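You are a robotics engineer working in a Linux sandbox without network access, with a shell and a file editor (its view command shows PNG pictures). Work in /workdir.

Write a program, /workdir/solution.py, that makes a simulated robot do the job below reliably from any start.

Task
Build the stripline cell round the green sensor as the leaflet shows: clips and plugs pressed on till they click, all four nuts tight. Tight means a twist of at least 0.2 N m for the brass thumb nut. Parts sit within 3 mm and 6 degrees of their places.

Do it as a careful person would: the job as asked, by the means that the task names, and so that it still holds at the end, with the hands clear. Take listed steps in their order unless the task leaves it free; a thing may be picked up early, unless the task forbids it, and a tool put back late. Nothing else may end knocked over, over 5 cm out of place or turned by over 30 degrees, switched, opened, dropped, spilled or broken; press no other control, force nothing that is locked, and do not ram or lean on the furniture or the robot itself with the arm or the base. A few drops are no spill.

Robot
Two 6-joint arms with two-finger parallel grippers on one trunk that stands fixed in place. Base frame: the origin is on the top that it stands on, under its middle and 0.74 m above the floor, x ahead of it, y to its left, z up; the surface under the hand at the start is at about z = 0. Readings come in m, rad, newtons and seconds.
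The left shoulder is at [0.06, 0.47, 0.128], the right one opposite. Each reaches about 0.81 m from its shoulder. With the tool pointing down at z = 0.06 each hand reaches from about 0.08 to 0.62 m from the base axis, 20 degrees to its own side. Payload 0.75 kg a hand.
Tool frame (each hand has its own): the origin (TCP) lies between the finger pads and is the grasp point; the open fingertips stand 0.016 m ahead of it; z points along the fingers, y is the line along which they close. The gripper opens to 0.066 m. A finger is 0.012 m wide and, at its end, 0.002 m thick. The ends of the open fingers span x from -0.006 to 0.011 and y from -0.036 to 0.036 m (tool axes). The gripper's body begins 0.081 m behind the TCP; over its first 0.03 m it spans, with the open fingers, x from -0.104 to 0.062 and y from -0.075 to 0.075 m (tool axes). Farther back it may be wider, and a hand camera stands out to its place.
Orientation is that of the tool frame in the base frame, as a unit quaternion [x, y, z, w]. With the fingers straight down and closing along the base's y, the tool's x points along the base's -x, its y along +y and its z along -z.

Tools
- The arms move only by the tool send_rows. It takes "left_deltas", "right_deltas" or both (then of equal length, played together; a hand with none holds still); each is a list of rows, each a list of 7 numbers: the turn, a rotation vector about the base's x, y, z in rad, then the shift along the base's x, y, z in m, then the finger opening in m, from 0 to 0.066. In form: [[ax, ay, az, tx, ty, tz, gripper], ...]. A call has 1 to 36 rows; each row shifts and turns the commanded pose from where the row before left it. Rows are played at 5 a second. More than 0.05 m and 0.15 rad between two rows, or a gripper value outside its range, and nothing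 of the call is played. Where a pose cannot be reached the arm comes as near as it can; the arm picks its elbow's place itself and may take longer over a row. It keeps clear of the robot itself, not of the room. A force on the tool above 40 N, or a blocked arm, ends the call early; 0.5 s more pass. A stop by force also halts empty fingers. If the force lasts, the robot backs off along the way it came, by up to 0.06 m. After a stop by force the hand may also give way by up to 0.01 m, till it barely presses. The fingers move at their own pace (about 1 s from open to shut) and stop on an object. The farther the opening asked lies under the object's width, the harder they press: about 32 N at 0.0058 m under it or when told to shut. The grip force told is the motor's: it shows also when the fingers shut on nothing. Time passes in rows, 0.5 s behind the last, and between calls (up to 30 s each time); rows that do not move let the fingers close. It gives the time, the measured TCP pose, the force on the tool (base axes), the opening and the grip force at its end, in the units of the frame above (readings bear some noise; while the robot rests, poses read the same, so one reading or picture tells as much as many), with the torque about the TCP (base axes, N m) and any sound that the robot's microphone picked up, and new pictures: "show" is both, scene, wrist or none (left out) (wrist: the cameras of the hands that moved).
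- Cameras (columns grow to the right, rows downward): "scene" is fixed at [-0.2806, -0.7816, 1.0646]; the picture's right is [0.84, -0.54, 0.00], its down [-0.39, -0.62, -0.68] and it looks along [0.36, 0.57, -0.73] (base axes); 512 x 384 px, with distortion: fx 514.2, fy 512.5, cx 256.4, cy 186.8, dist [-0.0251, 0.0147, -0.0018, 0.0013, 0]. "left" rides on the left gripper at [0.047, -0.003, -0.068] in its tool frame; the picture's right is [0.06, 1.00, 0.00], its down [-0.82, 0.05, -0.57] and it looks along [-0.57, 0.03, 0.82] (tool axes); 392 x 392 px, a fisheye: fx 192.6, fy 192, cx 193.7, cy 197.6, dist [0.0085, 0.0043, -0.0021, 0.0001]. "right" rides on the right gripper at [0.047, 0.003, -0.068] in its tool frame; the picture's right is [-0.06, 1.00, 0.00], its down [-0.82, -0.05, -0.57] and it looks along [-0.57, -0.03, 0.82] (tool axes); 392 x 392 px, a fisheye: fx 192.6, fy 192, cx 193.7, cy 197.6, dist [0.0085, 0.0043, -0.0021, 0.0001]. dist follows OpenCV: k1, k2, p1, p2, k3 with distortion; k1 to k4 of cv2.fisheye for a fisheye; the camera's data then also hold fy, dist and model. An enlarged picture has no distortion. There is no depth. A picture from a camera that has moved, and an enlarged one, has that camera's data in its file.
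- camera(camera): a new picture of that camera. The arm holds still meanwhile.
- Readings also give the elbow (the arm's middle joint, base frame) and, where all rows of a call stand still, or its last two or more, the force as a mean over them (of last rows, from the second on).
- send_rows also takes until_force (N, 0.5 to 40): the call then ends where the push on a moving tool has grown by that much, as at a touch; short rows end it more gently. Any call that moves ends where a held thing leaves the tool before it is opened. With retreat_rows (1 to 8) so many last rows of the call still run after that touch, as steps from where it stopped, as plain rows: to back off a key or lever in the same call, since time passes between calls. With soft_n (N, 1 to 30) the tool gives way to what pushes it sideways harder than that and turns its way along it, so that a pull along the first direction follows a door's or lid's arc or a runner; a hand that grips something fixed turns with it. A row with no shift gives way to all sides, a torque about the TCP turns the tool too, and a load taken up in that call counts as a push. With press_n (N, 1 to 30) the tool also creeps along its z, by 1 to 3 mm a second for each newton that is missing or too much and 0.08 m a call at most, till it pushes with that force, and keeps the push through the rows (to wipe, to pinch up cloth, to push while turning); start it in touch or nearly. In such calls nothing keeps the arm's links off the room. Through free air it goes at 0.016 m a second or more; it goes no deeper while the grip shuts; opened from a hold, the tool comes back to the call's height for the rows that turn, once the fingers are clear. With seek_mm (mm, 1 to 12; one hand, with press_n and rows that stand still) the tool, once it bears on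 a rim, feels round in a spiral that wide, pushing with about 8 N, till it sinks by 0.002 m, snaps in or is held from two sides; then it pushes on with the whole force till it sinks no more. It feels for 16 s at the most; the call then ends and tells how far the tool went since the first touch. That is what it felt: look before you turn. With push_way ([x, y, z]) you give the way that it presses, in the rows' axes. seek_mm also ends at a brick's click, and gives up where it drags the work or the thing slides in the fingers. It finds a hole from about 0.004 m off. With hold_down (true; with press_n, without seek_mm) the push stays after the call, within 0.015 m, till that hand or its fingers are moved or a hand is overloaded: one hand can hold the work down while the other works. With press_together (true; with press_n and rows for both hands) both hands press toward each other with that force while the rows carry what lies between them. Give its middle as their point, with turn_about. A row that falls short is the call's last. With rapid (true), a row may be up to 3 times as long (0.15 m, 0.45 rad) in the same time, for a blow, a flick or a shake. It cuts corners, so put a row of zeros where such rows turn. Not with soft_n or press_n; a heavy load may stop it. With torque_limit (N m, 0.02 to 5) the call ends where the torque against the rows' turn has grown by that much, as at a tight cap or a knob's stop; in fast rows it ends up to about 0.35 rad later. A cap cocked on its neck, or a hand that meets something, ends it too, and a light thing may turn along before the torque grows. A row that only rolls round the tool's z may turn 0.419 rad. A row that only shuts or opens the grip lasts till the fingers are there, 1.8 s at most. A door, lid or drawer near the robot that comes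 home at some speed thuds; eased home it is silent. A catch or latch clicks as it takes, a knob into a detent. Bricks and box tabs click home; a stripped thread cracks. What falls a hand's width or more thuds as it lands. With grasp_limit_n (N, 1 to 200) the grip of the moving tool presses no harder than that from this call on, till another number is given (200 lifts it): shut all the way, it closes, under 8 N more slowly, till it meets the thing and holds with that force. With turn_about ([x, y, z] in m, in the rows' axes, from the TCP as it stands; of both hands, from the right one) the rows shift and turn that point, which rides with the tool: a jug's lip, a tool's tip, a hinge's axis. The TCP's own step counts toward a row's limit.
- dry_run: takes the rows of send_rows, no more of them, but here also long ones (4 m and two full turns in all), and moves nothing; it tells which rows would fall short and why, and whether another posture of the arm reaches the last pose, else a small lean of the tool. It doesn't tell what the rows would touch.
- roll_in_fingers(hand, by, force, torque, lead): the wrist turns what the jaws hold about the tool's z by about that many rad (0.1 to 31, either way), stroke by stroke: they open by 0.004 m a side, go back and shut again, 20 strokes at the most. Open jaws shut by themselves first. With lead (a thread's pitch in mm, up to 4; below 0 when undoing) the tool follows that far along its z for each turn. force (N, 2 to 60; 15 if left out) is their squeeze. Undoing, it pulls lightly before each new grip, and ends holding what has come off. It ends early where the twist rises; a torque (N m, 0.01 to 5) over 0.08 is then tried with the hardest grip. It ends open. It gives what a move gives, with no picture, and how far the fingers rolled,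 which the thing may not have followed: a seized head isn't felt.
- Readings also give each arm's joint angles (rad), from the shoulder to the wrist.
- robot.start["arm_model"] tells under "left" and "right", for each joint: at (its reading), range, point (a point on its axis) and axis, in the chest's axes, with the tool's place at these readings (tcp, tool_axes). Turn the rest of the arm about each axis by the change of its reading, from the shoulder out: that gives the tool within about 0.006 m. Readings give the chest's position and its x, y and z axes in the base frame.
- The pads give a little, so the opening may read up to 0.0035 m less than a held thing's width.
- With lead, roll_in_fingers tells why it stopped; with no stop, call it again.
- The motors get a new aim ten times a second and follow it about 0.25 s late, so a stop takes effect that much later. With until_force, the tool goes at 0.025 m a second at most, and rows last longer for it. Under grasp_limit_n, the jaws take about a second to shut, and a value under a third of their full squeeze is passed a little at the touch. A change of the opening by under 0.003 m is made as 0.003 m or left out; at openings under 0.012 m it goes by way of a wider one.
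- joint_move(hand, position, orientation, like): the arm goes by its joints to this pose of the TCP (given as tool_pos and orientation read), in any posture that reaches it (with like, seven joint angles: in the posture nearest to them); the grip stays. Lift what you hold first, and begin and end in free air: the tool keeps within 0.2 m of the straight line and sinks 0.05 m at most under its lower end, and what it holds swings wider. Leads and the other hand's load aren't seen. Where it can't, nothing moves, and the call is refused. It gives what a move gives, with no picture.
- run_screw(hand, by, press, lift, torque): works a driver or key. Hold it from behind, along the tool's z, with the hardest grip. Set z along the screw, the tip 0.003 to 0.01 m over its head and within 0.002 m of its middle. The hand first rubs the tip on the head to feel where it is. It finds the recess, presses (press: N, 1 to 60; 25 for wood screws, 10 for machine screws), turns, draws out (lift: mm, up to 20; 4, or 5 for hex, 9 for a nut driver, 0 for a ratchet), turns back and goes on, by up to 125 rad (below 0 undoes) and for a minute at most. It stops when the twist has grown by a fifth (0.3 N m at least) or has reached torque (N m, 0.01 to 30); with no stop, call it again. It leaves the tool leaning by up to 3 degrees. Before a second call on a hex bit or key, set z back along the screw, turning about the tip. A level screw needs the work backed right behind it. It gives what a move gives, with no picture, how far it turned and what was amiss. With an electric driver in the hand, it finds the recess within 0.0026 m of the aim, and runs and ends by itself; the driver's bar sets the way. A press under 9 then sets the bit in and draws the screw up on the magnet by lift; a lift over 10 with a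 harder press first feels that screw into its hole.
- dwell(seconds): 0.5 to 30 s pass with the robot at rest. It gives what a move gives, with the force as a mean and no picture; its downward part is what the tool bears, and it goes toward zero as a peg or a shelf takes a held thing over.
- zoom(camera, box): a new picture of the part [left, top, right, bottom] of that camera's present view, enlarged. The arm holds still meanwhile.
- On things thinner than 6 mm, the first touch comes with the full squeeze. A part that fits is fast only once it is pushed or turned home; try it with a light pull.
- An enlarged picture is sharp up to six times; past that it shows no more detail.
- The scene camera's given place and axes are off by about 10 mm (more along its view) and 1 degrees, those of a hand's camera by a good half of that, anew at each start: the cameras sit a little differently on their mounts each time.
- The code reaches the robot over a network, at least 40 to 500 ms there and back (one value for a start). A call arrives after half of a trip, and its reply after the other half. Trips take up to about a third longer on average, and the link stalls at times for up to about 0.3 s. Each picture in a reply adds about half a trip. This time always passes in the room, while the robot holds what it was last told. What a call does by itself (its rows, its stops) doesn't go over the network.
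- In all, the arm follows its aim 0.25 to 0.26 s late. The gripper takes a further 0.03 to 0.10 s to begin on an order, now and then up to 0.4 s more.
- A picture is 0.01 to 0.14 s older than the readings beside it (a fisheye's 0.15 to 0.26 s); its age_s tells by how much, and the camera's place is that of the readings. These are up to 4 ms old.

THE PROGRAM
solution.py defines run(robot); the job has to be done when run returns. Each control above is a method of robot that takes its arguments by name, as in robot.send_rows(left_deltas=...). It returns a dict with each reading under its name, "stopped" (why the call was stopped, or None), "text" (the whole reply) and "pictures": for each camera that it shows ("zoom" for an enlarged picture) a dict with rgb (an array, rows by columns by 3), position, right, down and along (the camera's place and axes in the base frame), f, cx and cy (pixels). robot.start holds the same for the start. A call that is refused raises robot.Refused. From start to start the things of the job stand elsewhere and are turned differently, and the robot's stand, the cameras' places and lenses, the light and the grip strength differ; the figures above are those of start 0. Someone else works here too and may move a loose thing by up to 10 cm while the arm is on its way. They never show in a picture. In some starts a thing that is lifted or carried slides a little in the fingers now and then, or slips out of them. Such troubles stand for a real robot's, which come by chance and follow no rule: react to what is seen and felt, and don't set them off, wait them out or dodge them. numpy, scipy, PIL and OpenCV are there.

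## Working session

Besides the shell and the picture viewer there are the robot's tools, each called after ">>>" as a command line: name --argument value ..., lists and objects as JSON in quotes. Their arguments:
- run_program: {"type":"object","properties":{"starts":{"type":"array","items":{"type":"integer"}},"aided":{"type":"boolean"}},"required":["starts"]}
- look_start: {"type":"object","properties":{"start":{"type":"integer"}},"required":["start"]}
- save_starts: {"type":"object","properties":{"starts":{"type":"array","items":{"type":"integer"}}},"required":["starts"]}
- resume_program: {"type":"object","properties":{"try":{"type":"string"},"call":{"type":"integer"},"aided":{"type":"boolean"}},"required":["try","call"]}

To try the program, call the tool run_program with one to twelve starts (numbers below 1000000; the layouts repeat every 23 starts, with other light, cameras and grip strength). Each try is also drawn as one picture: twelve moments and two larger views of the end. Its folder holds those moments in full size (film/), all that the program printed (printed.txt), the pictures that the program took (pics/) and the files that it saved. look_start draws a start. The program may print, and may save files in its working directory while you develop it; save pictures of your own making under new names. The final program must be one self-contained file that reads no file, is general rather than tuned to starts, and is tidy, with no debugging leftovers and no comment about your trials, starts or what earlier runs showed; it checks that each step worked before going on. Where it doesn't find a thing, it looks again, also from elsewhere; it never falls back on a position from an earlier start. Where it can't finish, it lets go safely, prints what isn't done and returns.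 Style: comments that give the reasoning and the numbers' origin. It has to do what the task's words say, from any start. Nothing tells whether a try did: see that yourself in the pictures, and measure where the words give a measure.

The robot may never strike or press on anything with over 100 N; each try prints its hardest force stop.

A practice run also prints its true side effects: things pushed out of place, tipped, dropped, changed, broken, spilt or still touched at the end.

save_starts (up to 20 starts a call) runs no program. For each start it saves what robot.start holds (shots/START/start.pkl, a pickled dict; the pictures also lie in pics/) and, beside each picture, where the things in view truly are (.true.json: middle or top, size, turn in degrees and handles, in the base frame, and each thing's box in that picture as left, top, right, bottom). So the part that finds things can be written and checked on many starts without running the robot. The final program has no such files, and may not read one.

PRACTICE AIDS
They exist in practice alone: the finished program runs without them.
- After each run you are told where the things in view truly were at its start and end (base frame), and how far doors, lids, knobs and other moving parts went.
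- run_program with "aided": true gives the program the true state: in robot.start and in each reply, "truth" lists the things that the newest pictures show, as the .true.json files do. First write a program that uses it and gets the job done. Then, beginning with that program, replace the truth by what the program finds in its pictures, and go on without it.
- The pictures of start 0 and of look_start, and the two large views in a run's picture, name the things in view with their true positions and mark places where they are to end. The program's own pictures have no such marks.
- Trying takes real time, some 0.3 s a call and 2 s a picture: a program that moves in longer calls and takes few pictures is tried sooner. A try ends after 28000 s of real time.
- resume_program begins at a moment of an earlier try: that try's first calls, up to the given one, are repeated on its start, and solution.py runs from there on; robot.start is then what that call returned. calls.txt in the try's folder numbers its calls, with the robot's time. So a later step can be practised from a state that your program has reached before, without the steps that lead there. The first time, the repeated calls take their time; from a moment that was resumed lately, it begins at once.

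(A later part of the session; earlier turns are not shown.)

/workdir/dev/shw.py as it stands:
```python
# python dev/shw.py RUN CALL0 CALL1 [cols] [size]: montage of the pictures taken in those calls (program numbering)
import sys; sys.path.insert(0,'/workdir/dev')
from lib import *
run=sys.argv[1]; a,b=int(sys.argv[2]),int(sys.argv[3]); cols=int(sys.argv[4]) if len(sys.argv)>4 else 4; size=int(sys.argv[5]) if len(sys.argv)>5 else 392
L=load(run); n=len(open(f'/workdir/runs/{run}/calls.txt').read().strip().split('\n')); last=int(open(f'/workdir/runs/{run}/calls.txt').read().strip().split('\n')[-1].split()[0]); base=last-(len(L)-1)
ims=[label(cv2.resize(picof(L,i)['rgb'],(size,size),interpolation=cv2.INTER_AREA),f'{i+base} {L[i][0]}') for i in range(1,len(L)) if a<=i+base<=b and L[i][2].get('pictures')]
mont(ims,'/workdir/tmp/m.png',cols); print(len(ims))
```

>>> run_program --starts '[93,104,105,110,111,128,130,143,152,156,176,202]'

```text
start 93: the program ran to its end; ended at 1451 s after 918 calls; force stops 0; side effects: none; picture: runs/061_start93/film.png
truly, at the start (base frame, m): pillar middle [0.386, 0.239, 0.044], turned 175.0 degrees; pillar middle [0.382, 0.187, 0.044], turned 175.0 degrees; pillar middle [0.334, 0.243, 0.044], turned 175.0 degrees; pillar middle [0.33, 0.191, 0.044], turned 175.0 degrees; white insulator middle [0.521, 0.109, 0.017], turned 115.0 degrees; white insulator middle [0.342, 0.344, 0.017], turned 37.0 degrees; green sensor middle [0.067, -0.294, 0.009], turned -16.0 degrees; copper strip middle [0.457, 0.115, 0.013], turned -90.0 degrees; cell roof middle [0.469, -0.118, 0.026], turned -87.0 degrees; brass thumb nut middle [0.412, -0.262, 0.009], turned -84.0 degrees; brass thumb nut middle [0.347, -0.357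, 0.009], turned -26.0 degrees; brass thumb nut middle [0.227, -0.226, 0.017], turned 180.0 degrees; brass thumb nut middle [0.479, -0.298, 0.009], turned -114.0 degrees; contact clip middle [0.255, 0.304, 0.008], turned 100.0 degrees; contact clip middle [0.167, 0.324, 0.008], turned 15.0 degrees; blue attenuator middle [0.252, -0.276, 0.033], turned 53.0 degrees
truly, at the end (base frame, m): pillar middle [0.228, -0.076, 0.048], turned 115.0 degrees; pillar middle [0.225, 0.028, 0.048], turned 131.0 degrees; pillar middle [0.339, -0.073, 0.048], turned 89.0 degrees; pillar middle [0.337, 0.03, 0.048], turned 131.0 degrees; white insulator middle [0.284, -0.113, 0.029], turned 50.0 degrees; white insulator middle [0.28, 0.067, 0.029], turned 40.0 degrees; green sensor middle [0.281, -0.022, 0.021], turned 91.0 degrees; copper strip middle [0.282, -0.023, 0.047], turned -89.0 degrees; cell roof middle [0.282, -0.023, 0.097], turned -89.0 degrees; brass thumb nut middle [0.339, -0.074, 0.095], turned -61.0 degrees; brass thumb nut middle [0.225, 0.027, 0.095], turned 59.0 degrees; brass thumb nut middle [0.337, 0.03, 0.095], turned 102.0 degrees; brass thumb nut middle [0.227, -0.077, 0.095], turned -117.0 degrees; contact clip middle [0.28, 0.067, 0.056], turned 99.0 degrees; contact clip middle [0.284, -0.113, 0.056], turned -158.0 degrees; blue attenuator middle [0.279, 0.117, 0.04], turned -62.0 degrees
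[601] Trouble: the nut has left the fingers
[917] The cell is built.

start 104: the program ran to its end; ended at 1775 s after 999 calls; force stops 0; side effects: none; picture: runs/061_start104/film.png
truly, at the start (base frame, m): pillar middle [0.378, 0.256, 0.044], turned 180.0 degrees; pillar middle [0.378, 0.204, 0.044], turned 180.0 degrees; pillar middle [0.326, 0.256, 0.044], turned 180.0 degrees; pillar middle [0.326, 0.204, 0.044], turned 180.0 degrees; white insulator middle [0.058, 0.156, 0.017], turned 130.0 degrees; white insulator middle [0.298, 0.383, 0.017], turned -82.0 degrees; green sensor middle [0.485, -0.264, 0.009], turned 169.0 degrees; copper strip middle [0.488, 0.121, 0.013], turned -93.0 degrees; cell roof middle [0.485, -0.106, 0.026], turned -89.0 degrees; brass thumb nut middle [0.339, -0.37, 0.009], turned 88.0 degrees; brass thumb nut middle [0.443, -0.393, 0.009], turned -161.0 degrees; brass thumb nut middle [0.407, -0.266, 0.009], turned -19.0 degrees; brass thumb nut middle [0.088, -0.172, 0.009], turned 138.0 degrees; contact clip middle [0.431, 0.298, 0.008], turned 150.0 degrees; contact clip middle [0.054, 0.278, 0.008], turned 112.0 degrees; blue attenuator middle [0.135, -0.076, 0.009], turned -16.0 degrees
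truly, at the end (base frame, m): pillar middle [0.227, 0.03, 0.048], turned 128.0 degrees; pillar middle [0.34, 0.028, 0.048], turned 131.0 degrees; pillar middle [0.338, -0.076, 0.048], turned -169.0 degrees; pillar middle [0.226, -0.074, 0.048], turned 114.0 degrees; white insulator middle [0.281, -0.112, 0.029], turned 131.0 degrees; white insulator middle [0.284, 0.067, 0.029], turned -158.0 degrees; copper strip middle [0.283, -0.022, 0.047], turned -91.0 degrees; cell roof middle [0.283, -0.022, 0.097], turned -91.0 degrees; brass thumb nut middle [0.339, 0.028, 0.095], turned 94.0 degrees; brass thumb nut middle [0.226, -0.074, 0.095], turned -168.0 degrees; brass thumb nut middle [0.338, -0.076, 0.095], turned 5.0 degrees; brass thumb nut middle [0.227, 0.03, 0.095], turned 53.0 degrees; contact clip middle [0.281, -0.113, 0.056], turned -22.0 degrees; blue attenuator middle [0.285, 0.118, 0.04], turned 108.0 degrees; red load middle [0.28, -0.163, 0.035], turned -89.0 degrees; coaxial plug holder middle [0.35, -0.27, 0.007], turned -90.0 degrees
[46] Trouble: the sensor is no longer where it was
[946] Trouble: the red plug lay where it couldn't be taken
[998] The cell is built.

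start 105: the program ran to its end; ended at 1579 s after 914 calls; force stops 1, the hardest at 43 N; side effects: none; picture: runs/061_start105/film.png
truly, at the start (base frame, m): pillar middle [0.363, 0.301, 0.044], turned -162.0 degrees; pillar middle [0.378, 0.251, 0.044], turned -162.0 degrees; pillar middle [0.313, 0.285, 0.044], turned -162.0 degrees; pillar middle [0.329, 0.236, 0.044], turned -162.0 degrees; white insulator middle [0.531, 0.127, 0.017], turned 76.0 degrees; white insulator middle [0.068, 0.224, 0.017], turned 32.0 degrees; green sensor middle [0.072, -0.327, 0.009], turned -89.0 degrees; copper strip middle [0.457, 0.115, 0.013], turned -90.0 degrees; cell roof middle [0.478, -0.075, 0.023], turned 178.0 degrees; brass thumb nut middle [0.114, -0.195, 0.009], turned 111.0 degrees; brass thumb nut middle [0.374, -0.391, 0.009], turned -143.0 degrees; brass thumb nut middle [0.299, -0.361, 0.009], turned -11.0 degrees; brass thumb nut middle [0.214, -0.399, 0.009], turned -2.0 degrees; contact clip middle [0.254, 0.31, 0.008], turned 23.0 degrees; contact clip middle [0.06, 0.061, 0.008], turned 102.0 degrees; blue attenuator middle [0.465, -0.315, 0.009], turned -89.0 degrees
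truly, at the end (base frame, m): pillar middle [0.228, -0.073, 0.048], turned 116.0 degrees; pillar middle [0.228, 0.032, 0.048], turned -160.0 degrees; pillar middle [0.34, -0.073, 0.048], turned 116.0 degrees; pillar middle [0.34, 0.032, 0.048], turned 157.0 degrees; white insulator middle [0.284, 0.069, 0.029], turned 17.0 degrees; white insulator middle [0.285, -0.11, 0.029], turned -104.0 degrees; green sensor middle [0.285, -0.02, 0.021], turned -90.0 degrees; copper strip middle [0.284, -0.02, 0.047], turned -90.0 degrees; cell roof middle [0.283, -0.02, 0.097], turned -90.0 degrees; brass thumb nut middle [0.228, -0.073, 0.095], turned 58.0 degrees; brass thumb nut middle [0.34, -0.073, 0.095], turned -154.0 degrees; brass thumb nut middle [0.228, 0.031, 0.095], turned 76.0 degrees; brass thumb nut middle [0.34, 0.031, 0.095], turned 154.0 degrees; contact clip middle [0.284, -0.111, 0.056], turned -3.0 degrees; contact clip middle [0.284, 0.069, 0.056], turned 149.0 degrees; blue attenuator middle [0.284, 0.119, 0.04], turned 8.0 degrees
[189] Trouble: the left arm stopped: stopped in row 2 (left hand): the force on the tool passed 
[382] Trouble: the roof is no longer where it was
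[913] The cell is built.

start 110: the program ran to its end; ended at 714 s after 350 calls; force stops 0; side effects: none; picture: runs/061_start110/film.png
truly, at the start (base frame, m): pillar middle [0.286, 0.265, 0.044], turned -179.0 degrees; pillar middle [0.287, 0.213, 0.044], turned -179.0 degrees; pillar middle [0.234, 0.264, 0.044], turned -179.0 degrees; pillar middle [0.236, 0.212, 0.044], turned -179.0 degrees; white insulator middle [0.085, 0.352, 0.017], turned 113.0 degrees; white insulator middle [0.32, 0.318, 0.017], turned 24.0 degrees; green sensor middle [0.391, -0.333, 0.009], turned 9.0 degrees; copper strip middle [0.411, 0.121, 0.013], turned -99.0 degrees; cell roof middle [0.413, -0.124, 0.026], turned 90.0 degrees; brass thumb nut middle [0.281, -0.415, 0.009], turned -180.0 degrees; brass thumb nut middle [0.187, -0.397, 0.009], turned 40.0 degrees; brass thumb nut middle [0.262, -0.365, 0.009], turned -55.0 degrees; brass thumb nut middle [0.357, -0.262, 0.009], turned 53.0 degrees; contact clip middle [0.288, 0.148, 0.008], turned -80.0 degrees; contact clip middle [0.171, 0.337, 0.008], turned -79.0 degrees; blue attenuator middle [0.012, -0.166, 0.009], turned -113.0 degrees
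truly, at the end (base frame, m): pillar middle [0.286, 0.265, 0.044], turned -179.0 degrees; pillar middle [0.287, 0.213, 0.044], turned -179.0 degrees; pillar middle [0.234, 0.264, 0.044], turned -179.0 degrees; pillar middle [0.236, 0.212, 0.044], turned -179.0 degrees; white insulator middle [0.186, -0.11, 0.029], turned -163.0 degrees; white insulator middle [0.185, 0.07, 0.029], turned -3.0 degrees; green sensor middle [0.185, -0.019, 0.021], turned 90.0 degrees; copper strip middle [0.217, -0.013, 0.024], turned -90.0 degrees; cell roof middle [0.413, -0.124, 0.026], turned 90.0 degrees; brass thumb nut middle [0.281, -0.415, 0.009], turned -180.0 degrees; brass thumb nut middle [0.187, -0.397, 0.009], turned 40.0 degrees; brass thumb nut middle [0.262, -0.365, 0.009], turned -55.0 degrees; brass thumb nut middle [0.357, -0.262, 0.009], turned 53.0 degrees; contact clip middle [0.288, 0.148, 0.008], turned -80.0 degrees; contact clip middle [0.171, 0.337, 0.008], turned -79.0 degrees; blue attenuator middle [0.012, -0.166, 0.009], turned -113.0 degrees
[46] Trouble: the sensor is no longer where it was
[182] Trouble: the left arm stopped: stopped in row 17 (left hand): the held thing left the tool
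[196] Trouble: the strip lies where it can't be taken
[210] Trouble: the strip lay where it couldn't be taken
[223] Trouble: the strip lies where it can't be taken
[244] Trouble: the strip lay where it couldn't be taken
[263] Trouble: the fingers did not get the strip
[287] Trouble: the right arm stopped: stopped in row 10 (right hand): the held thing left the to
[310] Trouble: the fingers did not get the strip
[332] Trouble: the fingers did not get the strip
[347] Trouble: the strip lies where it can't be taken
[349] Not done: strip, clip, pillar, roof, nut, blue plug, red plug

start 111: the program ran to its end; ended at 1359 s after 870 calls; force stops 0; side effects: none; picture: runs/061_start111/film.png
truly, at the start (base frame, m): pillar middle [0.361, 0.324, 0.044], turned -165.0 degrees; pillar middle [0.374, 0.274, 0.044], turned -165.0 degrees; pillar middle [0.31, 0.311, 0.044], turned -165.0 degrees; pillar middle [0.324, 0.261, 0.044], turned -165.0 degrees; white insulator middle [0.178, 0.143, 0.017], turned -175.0 degrees; green sensor middle [0.378, -0.391, 0.009], turned -157.0 degrees; copper strip middle [0.479, 0.136, 0.013], turned -85.0 degrees; cell roof middle [0.489, -0.107, 0.026], turned -88.0 degrees; brass thumb nut middle [0.05, -0.172, 0.009], turned -123.0 degrees; brass thumb nut middle [0.095, -0.055, 0.009], turned 100.0 degrees; brass thumb nut middle [0.285, -0.339, 0.017], turned 33.0 degrees; brass thumb nut middle [0.561, -0.333, 0.009], turned 9.0 degrees; contact clip middle [0.393, 0.125, 0.008], turned 57.0 degrees; contact clip middle [0.4, 0.026, 0.008], turned -75.0 degrees; blue attenuator middle [0.43, -0.259, 0.009], turned 111.0 degrees; red load middle [0.16, -0.178, 0.009], turned 146.0 degrees
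truly, at the end (base frame, m): pillar middle [0.227, -0.074, 0.048], turned -155.0 degrees; pillar middle [0.225, 0.03, 0.048], turned 179.0 degrees; pillar middle [0.339, -0.073, 0.048], turned -112.0 degrees; white insulator middle [0.284, -0.111, 0.029], turned 85.0 degrees; white insulator middle [0.281, 0.068, 0.029], turned -178.0 degrees; copper strip middle [0.282, -0.021, 0.047], turned -89.0 degrees; cell roof middle [0.283, -0.022, 0.097], turned -89.0 degrees; brass thumb nut middle [0.227, -0.074, 0.095], turned -135.0 degrees; brass thumb nut middle [0.337, 0.031, 0.095], turned 78.0 degrees; brass thumb nut middle [0.225, 0.03, 0.095], turned 1.0 degrees; brass thumb nut middle [0.339, -0.073, 0.095], turned -14.0 degrees; contact clip middle [0.281, 0.069, 0.056], turned 60.0 degrees; contact clip middle [0.283, -0.111, 0.056], turned -28.0 degrees; blue attenuator middle [0.279, 0.118, 0.04], turned 58.0 degrees; red load middle [0.284, -0.161, 0.035], turned -51.0 degrees; coaxial plug holder middle [0.35, -0.27, 0.007], turned -90.0 degrees
[869] The cell is built.

start 128: the program ran to its end; ended at 1438 s after 971 calls; force stops 0; side effects: none; picture: runs/061_start128/film.png
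truly, at the start (base frame, m): pillar middle [0.363, 0.301, 0.044], turned -162.0 degrees; pillar middle [0.378, 0.251, 0.044], turned -162.0 degrees; pillar middle [0.313, 0.285, 0.044], turned -162.0 degrees; pillar middle [0.329, 0.236, 0.044], turned -162.0 degrees; white insulator middle [0.531, 0.127, 0.017], turned 76.0 degrees; white insulator middle [0.068, 0.224, 0.017], turned 32.0 degrees; green sensor middle [0.072, -0.327, 0.009], turned -89.0 degrees; copper strip middle [0.457, 0.115, 0.013], turned -90.0 degrees; cell roof middle [0.478, -0.075, 0.023], turned 178.0 degrees; brass thumb nut middle [0.114, -0.195, 0.009], turned 111.0 degrees; brass thumb nut middle [0.374, -0.391, 0.009], turned -143.0 degrees; brass thumb nut middle [0.299, -0.361, 0.009], turned -11.0 degrees; brass thumb nut middle [0.214, -0.399, 0.009], turned -2.0 degrees; contact clip middle [0.254, 0.31, 0.008], turned 23.0 degrees; contact clip middle [0.06, 0.061, 0.008], turned 102.0 degrees; blue attenuator middle [0.465, -0.315, 0.009], turned -89.0 degrees
truly, at the end (base frame, m): pillar middle [0.228, -0.073, 0.048], turned 110.0 degrees; pillar middle [0.34, -0.073, 0.048], turned 118.0 degrees; white insulator middle [0.285, 0.068, 0.029], turned 17.0 degrees; white insulator middle [0.284, -0.112, 0.029], turned -106.0 degrees; copper strip middle [0.284, -0.021, 0.047], turned -90.0 degrees; cell roof middle [0.284, -0.021, 0.097], turned -90.0 degrees; brass thumb nut middle [0.228, -0.073, 0.095], turned 53.0 degrees; brass thumb nut middle [0.34, -0.074, 0.095], turned -169.0 degrees; brass thumb nut middle [0.228, 0.031, 0.095], turned 84.0 degrees; brass thumb nut middle [0.34, 0.03, 0.095], turned -173.0 degrees; contact clip middle [0.284, -0.111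, 0.056], turned -41.0 degrees; contact clip middle [0.284, 0.069, 0.056], turned 149.0 degrees; blue attenuator middle [0.284, 0.119, 0.04], turned 57.0 degrees; red load middle [0.284, -0.161, 0.035], turned -58.0 degrees; coaxial plug holder middle [0.35, -0.27, 0.007], turned -90.0 degrees; cell parts board middle [0.295, 0.254, 0.01], turned -72.0 degrees
[204] Trouble: the clip is no longer where it was
[970] The cell is built.

start 130: the program ran to its end; ended at 1584 s after 1078 calls; force stops 0; side effects: none; picture: runs/061_start130/film.png
truly, at the start (base frame, m): pillar middle [0.252, 0.249, 0.044], turned -178.0 degrees; pillar middle [0.254, 0.197, 0.044], turned -178.0 degrees; pillar middle [0.2, 0.248, 0.044], turned -178.0 degrees; pillar middle [0.202, 0.196, 0.044], turned -178.0 degrees; white insulator middle [-0.009, 0.202, 0.017], turned 143.0 degrees; white insulator middle [0.353, 0.335, 0.017], turned -113.0 degrees; green sensor middle [0.3, -0.39, 0.009], turned -84.0 degrees; copper strip middle [0.403, 0.122, 0.013], turned -77.0 degrees; cell roof middle [0.357, -0.162, 0.026], turned -89.0 degrees; brass thumb nut middle [0.348, -0.319, 0.009], turned -35.0 degrees; brass thumb nut middle [0.003, -0.212, 0.009], turned -135.0 degrees; brass thumb nut middle [0.033, -0.085, 0.009], turned -3.0 degrees; brass thumb nut middle [0.189, -0.372, 0.009], turned 163.0 degrees; contact clip middle [0.165, 0.256, 0.016], turned 0.0 degrees; contact clip middle [0.301, 0.179, 0.008], turned -7.0 degrees; blue attenuator middle [0.067, -0.314, 0.009], turned -116.0 degrees
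truly, at the end (base frame, m): pillar middle [0.127, -0.075, 0.048], turned -120.0 degrees; pillar middle [0.126, 0.03, 0.048], turned 167.0 degrees; pillar middle [0.239, -0.074, 0.048], turned -87.0 degrees; pillar middle [0.238, 0.031, 0.048], turned 154.0 degrees; white insulator middle [0.183, -0.112, 0.029], turned 37.0 degrees; white insulator middle [0.182, 0.068, 0.029], turned -113.0 degrees; copper strip middle [0.182, -0.023, 0.047], turned -90.0 degrees; cell roof middle [0.182, -0.022, 0.097], turned -89.0 degrees; brass thumb nut middle [0.239, -0.074, 0.095], turned -64.0 degrees; brass thumb nut middle [0.127, -0.074, 0.095], turned 168.0 degrees; brass thumb nut middle [0.238, 0.03, 0.095], turned -8.0 degrees; brass thumb nut middle [0.126, 0.03, 0.095], turned 128.0 degrees; contact clip middle [0.183, -0.112, 0.056], turned -72.0 degrees; contact clip middle [0.182, 0.068, 0.056], turned -8.0 degrees; blue attenuator middle [0.181, 0.118, 0.04], turned 17.0 degrees; red load middle [0.183, -0.162, 0.035], turned -39.0 degrees
[815] Trouble: a nut does not get tight
[1077] The cell is built.

start 143: the program ran to its end; ended at 1813 s after 1107 calls; force stops 0; side effects: none; picture: runs/061_start143/film.png
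truly, at the start (base frame, m): pillar middle [0.358, 0.241, 0.044], turned 177.0 degrees; pillar middle [0.355, 0.189, 0.044], turned 177.0 degrees; pillar middle [0.306, 0.244, 0.044], turned 177.0 degrees; pillar middle [0.303, 0.192, 0.044], turned 177.0 degrees; white insulator middle [0.446, 0.241, 0.017], turned 63.0 degrees; white insulator middle [0.079, 0.278, 0.017], turned -163.0 degrees; green sensor middle [0.376, -0.427, 0.009], turned 115.0 degrees; copper strip middle [0.466, 0.073, 0.013], turned -90.0 degrees; cell roof middle [0.468, -0.189, 0.025], turned 87.0 degrees; brass thumb nut middle [0.146, -0.16, 0.009], turned 0.0 degrees; brass thumb nut middle [0.179, -0.26, 0.012], turned 84.0 degrees; brass thumb nut middle [0.06, -0.135, 0.009], turned -54.0 degrees; brass thumb nut middle [0.247, -0.336, 0.012], turned 0.0 degrees; contact clip middle [0.39, 0.01, 0.008], turned 85.0 degrees; contact clip middle [0.114, -0.037, 0.008], turned -138.0 degrees; blue attenuator middle [0.099, -0.3, 0.009], turned -96.0 degrees
truly, at the end (base frame, m): pillar middle [0.228, 0.032, 0.048], turned 180.0 degrees; pillar middle [0.34, -0.073, 0.048], turned -75.0 degrees; pillar middle [0.228, -0.072, 0.048], turned 115.0 degrees; white insulator middle [0.284, 0.069, 0.029], turned 63.0 degrees; white insulator middle [0.284, -0.111, 0.029], turned 47.0 degrees; copper strip middle [0.283, -0.02, 0.047], turned -90.0 degrees; cell roof middle [0.285, -0.02, 0.097], turned 90.0 degrees; brass thumb nut middle [0.34, -0.073, 0.095], turned 127.0 degrees; brass thumb nut middle [0.34, 0.031, 0.095], turned 5.0 degrees; brass thumb nut middle [0.228, -0.073, 0.095], turned -110.0 degrees; brass thumb nut middle [0.228, 0.031, 0.095], turned -3.0 degrees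; contact clip middle [0.284, -0.111, 0.056], turned 128.0 degrees; contact clip middle [0.284, 0.069, 0.056], turned -94.0 degrees; blue attenuator middle [0.284, 0.12, 0.04], turned 52.0 degrees; red load middle [0.284, -0.161, 0.035], turned -85.0 degrees; coaxial plug holder middle [0.35, -0.27, 0.007], turned -90.0 degrees
[46] Trouble: the sensor is no longer where it was
[159] Trouble: the left arm stopped: stopped in row 5 (left hand): the held thing left the tool;
[439] Trouble: the pillar sticks half way
[465] Trouble: the right arm stopped: stopped in row 5 (right hand): the held thing left the too
[540] Trouble: the right arm stopped: stopped in row 1 (right hand): the held thing left the too
[1073] Trouble: the right arm stopped: stopped in row 5 (right hand): the held thing left the too
[1106] The cell is built.

start 152: the program ran to its end; ended at 1406 s after 979 calls; force stops 0; side effects: none; picture: runs/061_start152/film.png
truly, at the start (base frame, m): pillar middle [0.333, 0.243, 0.044], turned -179.0 degrees; pillar middle [0.334, 0.191, 0.044], turned -179.0 degrees; pillar middle [0.281, 0.242, 0.044], turned -179.0 degrees; pillar middle [0.282, 0.19, 0.044], turned -179.0 degrees; white insulator middle [0.227, 0.32, 0.017], turned -43.0 degrees; white insulator middle [0.166, 0.116, 0.017], turned 111.0 degrees; green sensor middle [0.041, -0.122, 0.009], turned -94.0 degrees; copper strip middle [0.498, 0.124, 0.013], turned -96.0 degrees; cell roof middle [0.479, -0.14, 0.026], turned -99.0 degrees; brass thumb nut middle [0.162, -0.014, 0.009], turned -86.0 degrees; brass thumb nut middle [0.51, -0.351, 0.009], turned -60.0 degrees; brass thumb nut middle [0.396, -0.348, 0.009], turned 29.0 degrees; brass thumb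 nut middle [0.156, -0.373, 0.009], turned 80.0 degrees; contact clip middle [0.184, 0.204, 0.016], turned -104.0 degrees; contact clip middle [0.409, 0.271, 0.008], turned 53.0 degrees; blue attenuator middle [0.215, -0.369, 0.009], turned -179.0 degrees
truly, at the end (base frame, m): pillar middle [0.227, -0.076, 0.048], turned 122.0 degrees; pillar middle [0.223, 0.028, 0.048], turned 162.0 degrees; pillar middle [0.338, -0.072, 0.048], turned -107.0 degrees; pillar middle [0.334, 0.032, 0.048], turned 138.0 degrees; white insulator middle [0.284, -0.112, 0.029], turned 99.0 degrees; white insulator middle [0.277, 0.068, 0.029], turned 85.0 degrees; copper strip middle [0.281, -0.021, 0.047], turned -88.0 degrees; cell roof middle [0.281, -0.023, 0.097], turned -88.0 degrees; brass thumb nut middle [0.223, 0.028, 0.095], turned -109.0 degrees; brass thumb nut middle [0.338, -0.072, 0.095], turned -68.0 degrees; brass thumb nut middle [0.226, -0.076, 0.095], turned 37.0 degrees; brass thumb nut middle [0.334, 0.032, 0.095], turned -61.0 degrees; contact clip middle [0.284, -0.112, 0.056], turned -176.0 degrees; contact clip middle [0.277, 0.068, 0.056], turned 54.0 degrees; blue attenuator middle [0.275, 0.118, 0.04], turned 52.0 degrees; red load middle [0.285, -0.161, 0.035], turned -82.0 degrees
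[540] Trouble: the nut is no longer where it was
[978] The cell is built.

start 156: the program ran to its end; ended at 1445 s after 954 calls; force stops 0; side effects: none; picture: runs/061_start156/film.png
truly, at the start (base frame, m): pillar middle [0.286, 0.265, 0.044], turned -179.0 degrees; pillar middle [0.287, 0.213, 0.044], turned -179.0 degrees; pillar middle [0.234, 0.264, 0.044], turned -179.0 degrees; pillar middle [0.236, 0.212, 0.044], turned -179.0 degrees; white insulator middle [0.085, 0.352, 0.017], turned 113.0 degrees; white insulator middle [0.32, 0.318, 0.017], turned 24.0 degrees; green sensor middle [0.391, -0.333, 0.009], turned 9.0 degrees; copper strip middle [0.411, 0.121, 0.013], turned -99.0 degrees; cell roof middle [0.413, -0.124, 0.026], turned 90.0 degrees; brass thumb nut middle [0.281, -0.415, 0.009], turned -180.0 degrees; brass thumb nut middle [0.187, -0.397, 0.009], turned 40.0 degrees; brass thumb nut middle [0.262, -0.365, 0.009], turned -55.0 degrees; brass thumb nut middle [0.357, -0.262, 0.009], turned 53.0 degrees; contact clip middle [0.288, 0.148, 0.008], turned -80.0 degrees; contact clip middle [0.171, 0.337, 0.008], turned -79.0 degrees; blue attenuator middle [0.012, -0.166, 0.009], turned -113.0 degrees
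truly, at the end (base frame, m): pillar middle [0.128, 0.031, 0.048], turned 157.0 degrees; pillar middle [0.241, 0.032, 0.048], turned 143.0 degrees; pillar middle [0.241, -0.072, 0.048], turned 64.0 degrees; pillar middle [0.129, -0.073, 0.048], turned 77.0 degrees; white insulator middle [0.185, -0.111, 0.029], turned -146.0 degrees; white insulator middle [0.185, 0.07, 0.029], turned -4.0 degrees; green sensor middle [0.185, -0.021, 0.021], turned 90.0 degrees; copper strip middle [0.185, -0.02, 0.047], turned -90.0 degrees; cell roof middle [0.185, -0.021, 0.097], turned 90.0 degrees; brass thumb nut middle [0.129, -0.073, 0.095], turned 155.0 degrees; brass thumb nut middle [0.241, 0.031, 0.095], turned 167.0 degrees; brass thumb nut middle [0.129, 0.031, 0.095], turned -82.0 degrees; brass thumb nut middle [0.241, -0.073, 0.095], turned 76.0 degrees; contact clip middle [0.184, 0.069, 0.056], turned -95.0 degrees; contact clip middle [0.185, -0.111, 0.056], turned 47.0 degrees; blue attenuator middle [0.184, 0.12, 0.04], turned 170.0 degrees
[890] Trouble: the left arm can't get where it is sent
[921] Trouble: the right arm stopped: stopped in row 1 (right hand): the held thing left the too
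[953] The cell is built.

start 176: the program ran to its end; ended at 1395 s after 914 calls; force stops 0; side effects: none; picture: runs/061_start176/film.png
truly, at the start (base frame, m): pillar middle [0.252, 0.25, 0.044], turned -178.0 degrees; pillar middle [0.254, 0.198, 0.044], turned -178.0 degrees; pillar middle [0.2, 0.248, 0.044], turned -178.0 degrees; pillar middle [0.202, 0.196, 0.044], turned -178.0 degrees; white insulator middle [0.353, 0.335, 0.017], turned -113.0 degrees; green sensor middle [0.3, -0.39, 0.009], turned -84.0 degrees; copper strip middle [0.403, 0.122, 0.013], turned -77.0 degrees; cell roof middle [0.357, -0.162, 0.026], turned -88.0 degrees; brass thumb nut middle [0.348, -0.318, 0.009], turned -35.0 degrees; brass thumb nut middle [0.003, -0.212, 0.009], turned -135.0 degrees; brass thumb nut middle [0.033, -0.085, 0.009], turned -3.0 degrees; brass thumb nut middle [0.189, -0.372, 0.009], turned 163.0 degrees; contact clip middle [0.165, 0.256, 0.016], turned 0.0 degrees; contact clip middle [0.301, 0.179, 0.008], turned -7.0 degrees; blue attenuator middle [0.067, -0.314, 0.009], turned -116.0 degrees; red load middle [0.464, -0.121, 0.009], turned -178.0 degrees
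truly, at the end (base frame, m): pillar middle [0.127, -0.076, 0.048], turned -129.0 degrees; pillar middle [0.127, 0.029, 0.048], turned 167.0 degrees; pillar middle [0.239, -0.075, 0.048], turned -86.0 degrees; pillar middle [0.24, 0.029, 0.048], turned 154.0 degrees; white insulator middle [0.183, -0.113, 0.029], turned 125.0 degrees; white insulator middle [0.183, 0.067, 0.029], turned -127.0 degrees; copper strip middle [0.183, -0.023, 0.047], turned 90.0 degrees; cell roof middle [0.184, -0.023, 0.097], turned -90.0 degrees; brass thumb nut middle [0.239, -0.075, 0.095], turned -59.0 degrees; brass thumb nut middle [0.127, -0.075, 0.095], turned -143.0 degrees; brass thumb nut middle [0.239, 0.029, 0.095], turned -20.0 degrees; brass thumb nut middle [0.127, 0.029, 0.095], turned -86.0 degrees; contact clip middle [0.183, -0.113, 0.056], turned -74.0 degrees; contact clip middle [0.183, 0.067, 0.056], turned -9.0 degrees; blue attenuator middle [0.183, 0.117, 0.04], turned 0.0 degrees; red load middle [0.184, -0.163, 0.035], turned -49.0 degrees
[129] Trouble: the insulator sticks half way
[141] Trouble: the left arm can't get where it is sent
[913] The cell is built.

start 202: the program ran to its end; ended at 1826 s after 1049 calls; force stops 2, the hardest at 48 N; side effects: none; picture: runs/061_start202/film.png
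truly, at the start (base frame, m): pillar middle [0.286, 0.265, 0.044], turned -179.0 degrees; pillar middle [0.287, 0.213, 0.044], turned -179.0 degrees; pillar middle [0.234, 0.264, 0.044], turned -179.0 degrees; pillar middle [0.235, 0.212, 0.044], turned -179.0 degrees; white insulator middle [0.085, 0.352, 0.017], turned 113.0 degrees; white insulator middle [0.32, 0.318, 0.017], turned 24.0 degrees; green sensor middle [0.392, -0.333, 0.009], turned 9.0 degrees; copper strip middle [0.41, 0.121, 0.013], turned -99.0 degrees; cell roof middle [0.413, -0.124, 0.026], turned 90.0 degrees; brass thumb nut middle [0.281, -0.415, 0.009], turned -180.0 degrees; brass thumb nut middle [0.187, -0.397, 0.009], turned 40.0 degrees; brass thumb nut middle [0.262, -0.364, 0.009], turned -55.0 degrees; brass thumb nut middle [0.357, -0.261, 0.009], turned 53.0 degrees; contact clip middle [0.288, 0.148, 0.008], turned -80.0 degrees; contact clip middle [0.171, 0.337, 0.008], turned -79.0 degrees; blue attenuator middle [0.012, -0.166, 0.009], turned -113.0 degrees
truly, at the end (base frame, m): pillar middle [0.13, 0.017, 0.048], turned -180.0 degrees; pillar middle [0.242, 0.018, 0.048], turned -179.0 degrees; pillar middle [0.243, -0.086, 0.048], turned -120.0 degrees; pillar middle [0.131, -0.088, 0.048], turned -152.0 degrees; white insulator middle [0.188, -0.125, 0.029], turned -52.0 degrees; white insulator middle [0.186, 0.055, 0.029], turned -3.0 degrees; green sensor middle [0.187, -0.034, 0.021], turned 91.0 degrees; copper strip middle [0.187, -0.036, 0.047], turned 91.0 degrees; cell roof middle [0.186, -0.035, 0.097], turned 91.0 degrees; brass thumb nut middle [0.132, -0.088, 0.095], turned 155.0 degrees; brass thumb nut middle [0.242, 0.018, 0.095], turned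 167.0 degrees; brass thumb nut middle [0.13, 0.016, 0.095], turned -80.0 degrees; brass thumb nut middle [0.244, -0.086, 0.095], turned 125.0 degrees; contact clip middle [0.185, 0.055, 0.056], turned -96.0 degrees; contact clip middle [0.188, -0.125, 0.056], turned 52.0 degrees; blue attenuator middle [0.184, 0.105, 0.04], turned 75.0 degrees
[101] Trouble: the insulator is no longer where it was
[386] Trouble: the right arm stopped: stopped in row 5 (right hand): the held thing left the too
[915] Trouble: the right arm stopped: stopped in row 7 (right hand): the force on the tool passe
[924] Trouble: the base plate is not where it was
[950] Trouble: the red plug does not click
[964] Trouble: the red plug does not click
[978] Trouble: the red plug does not click
[992] Trouble: the red plug does not click
[1006] Trouble: the red plug does not click
[1018] Trouble: the right arm stopped: stopped in row 8 (right hand): the force on the tool passe
[1032] Trouble: the red plug does not click
[1046] Trouble: the red plug does not click
[1048] Not done: red plug
```

```bash
cd /workdir; awk '/CP red0/{f=1} f' runs/061_start202/trace.txt | cut -c1-190 | head -42; python dev/shw.py 061_start202 895 950 5 310
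```

```text
[878] CP red0 1533 2712
[882]   seen red plug r [0.5 0.8 1.7 2.7 0.5] 0.79 L 2.06
[882] take red plug r to [ 0.31 -0.13] 2.43 10 10 [0.014, -0.248, 0.012]
[891]   held [ 0.9  0.2  0.2 -0.6] [0.8, 0.8, 0.8] w 15.6
[900]   seen red plug r [  -0.2    2.     3.    90.6 -155.3] 0.75 L 1.38
[900] take red plug r direct 2.12 40 50 [0.32, -0.138, 0.011]
[908]   held [-0.8  0.3 -0.6 -3.6] [0.7, 0.7, 0.7] w 15.6
[909]   plate [ 1.   0.8 -0. ] [0.63 0.63 0.63] trim [ 0.   1.1 -0.5 -0.5 -0.1 -0.1] 0.72
[913]     at [1.1 0.2 6.8] [-3.3 -2.6  7.2]
[914]     bear 17 [ 0.7 -0.5 -4.6] [ 1.5 -0.5  2.1] [ 2.9  2.4 17.2]
[915]     heard: snap | stopped in row 7 (right hand): the force on the tool passed its limit at 48 N (the readings are from after the stop); the commanded pose is now the measured one
Trouble: the right arm stopped: stopped in row 7 (right hand): the force on the tool passed its limit at 48 N (the readings are from after the stop); the commanded pose is now the measured o
[915] TROUBLE above
[917] CP red0 1606 2811
[920]   held [ 0.8 -0.2 -0.6 -0.2] [0.7, 0.7, 0.7] w 15.6
[921]     stopped in row 8 (right hand): the held thing left the tool; the commanded pose is now the measured one
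[923] resync command go r [-2.  0.  6. -1.  0.  0.] moved [-0.  0.  0.  0.  0.  0.]
[924]   plate [  1.5 -13.9   1.2] [0.1  0.13 0.15] trim [0. 0. 0. 0. 0. 0.] 0.72
Trouble: the base plate is not where it was
[924] TROUBLE above
[925] CP red0 1624 2843
[935]   seen red plug r NONE
[938]   seen red plug r NONE
[938] hunt red plug [([0.192, -0.173, 0.04], 'U', 0.66)]
[943]   seen red plug r [ 0.2  0.3  0.5  4.6 -0.6] 0.83 U 20.95
[947]     bear 17 [ 2.7  0.4 -0.6]  [ 2.1  1.5 19.6]
[948]     bear 29 [ 1.6  1.3 -0.7]  [-0.5  1.  30.1]
Trouble: the red plug does not click
[950] TROUBLE above
[957]   seen red plug r [ 0.6  1.  -0.5  0.2  6.8] 0.83 U 19.93
[961]     bear 17 [-0.9  0.7 -0. ]  [-1.3 -0.6 22.9]
[962]     bear 29 [-0.9  0.  -0.3]  [ 0.9  3.4 39.5]
Trouble: the red plug does not click
[964] TROUBLE above
[971]   seen red plug r [ 0.8  1.2  0.4 -3.5  1.4] 0.83 U 20.87
[975]     bear 17 [-0.7 -1.  -0.2]  [-1.9 -3.8 22.7]
[976]     bear 29 [-0.2 -0.7 -0.3]  [-0.6 -0.4 37.7]
Trouble: the red plug does not click
[978] TROUBLE above
[985]   seen red plug r [-0.1  0.3 -2.7 -0.4  0.2] 0.84 U 17.97
[989]     bear 17 [ 0.3 -0.2 -0. ]  [ 0.   0.6 21.7]
[990]     bear 29 [ 0.2 -0.2  0.1]  [ 1.   0.2 33.1]
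18
```

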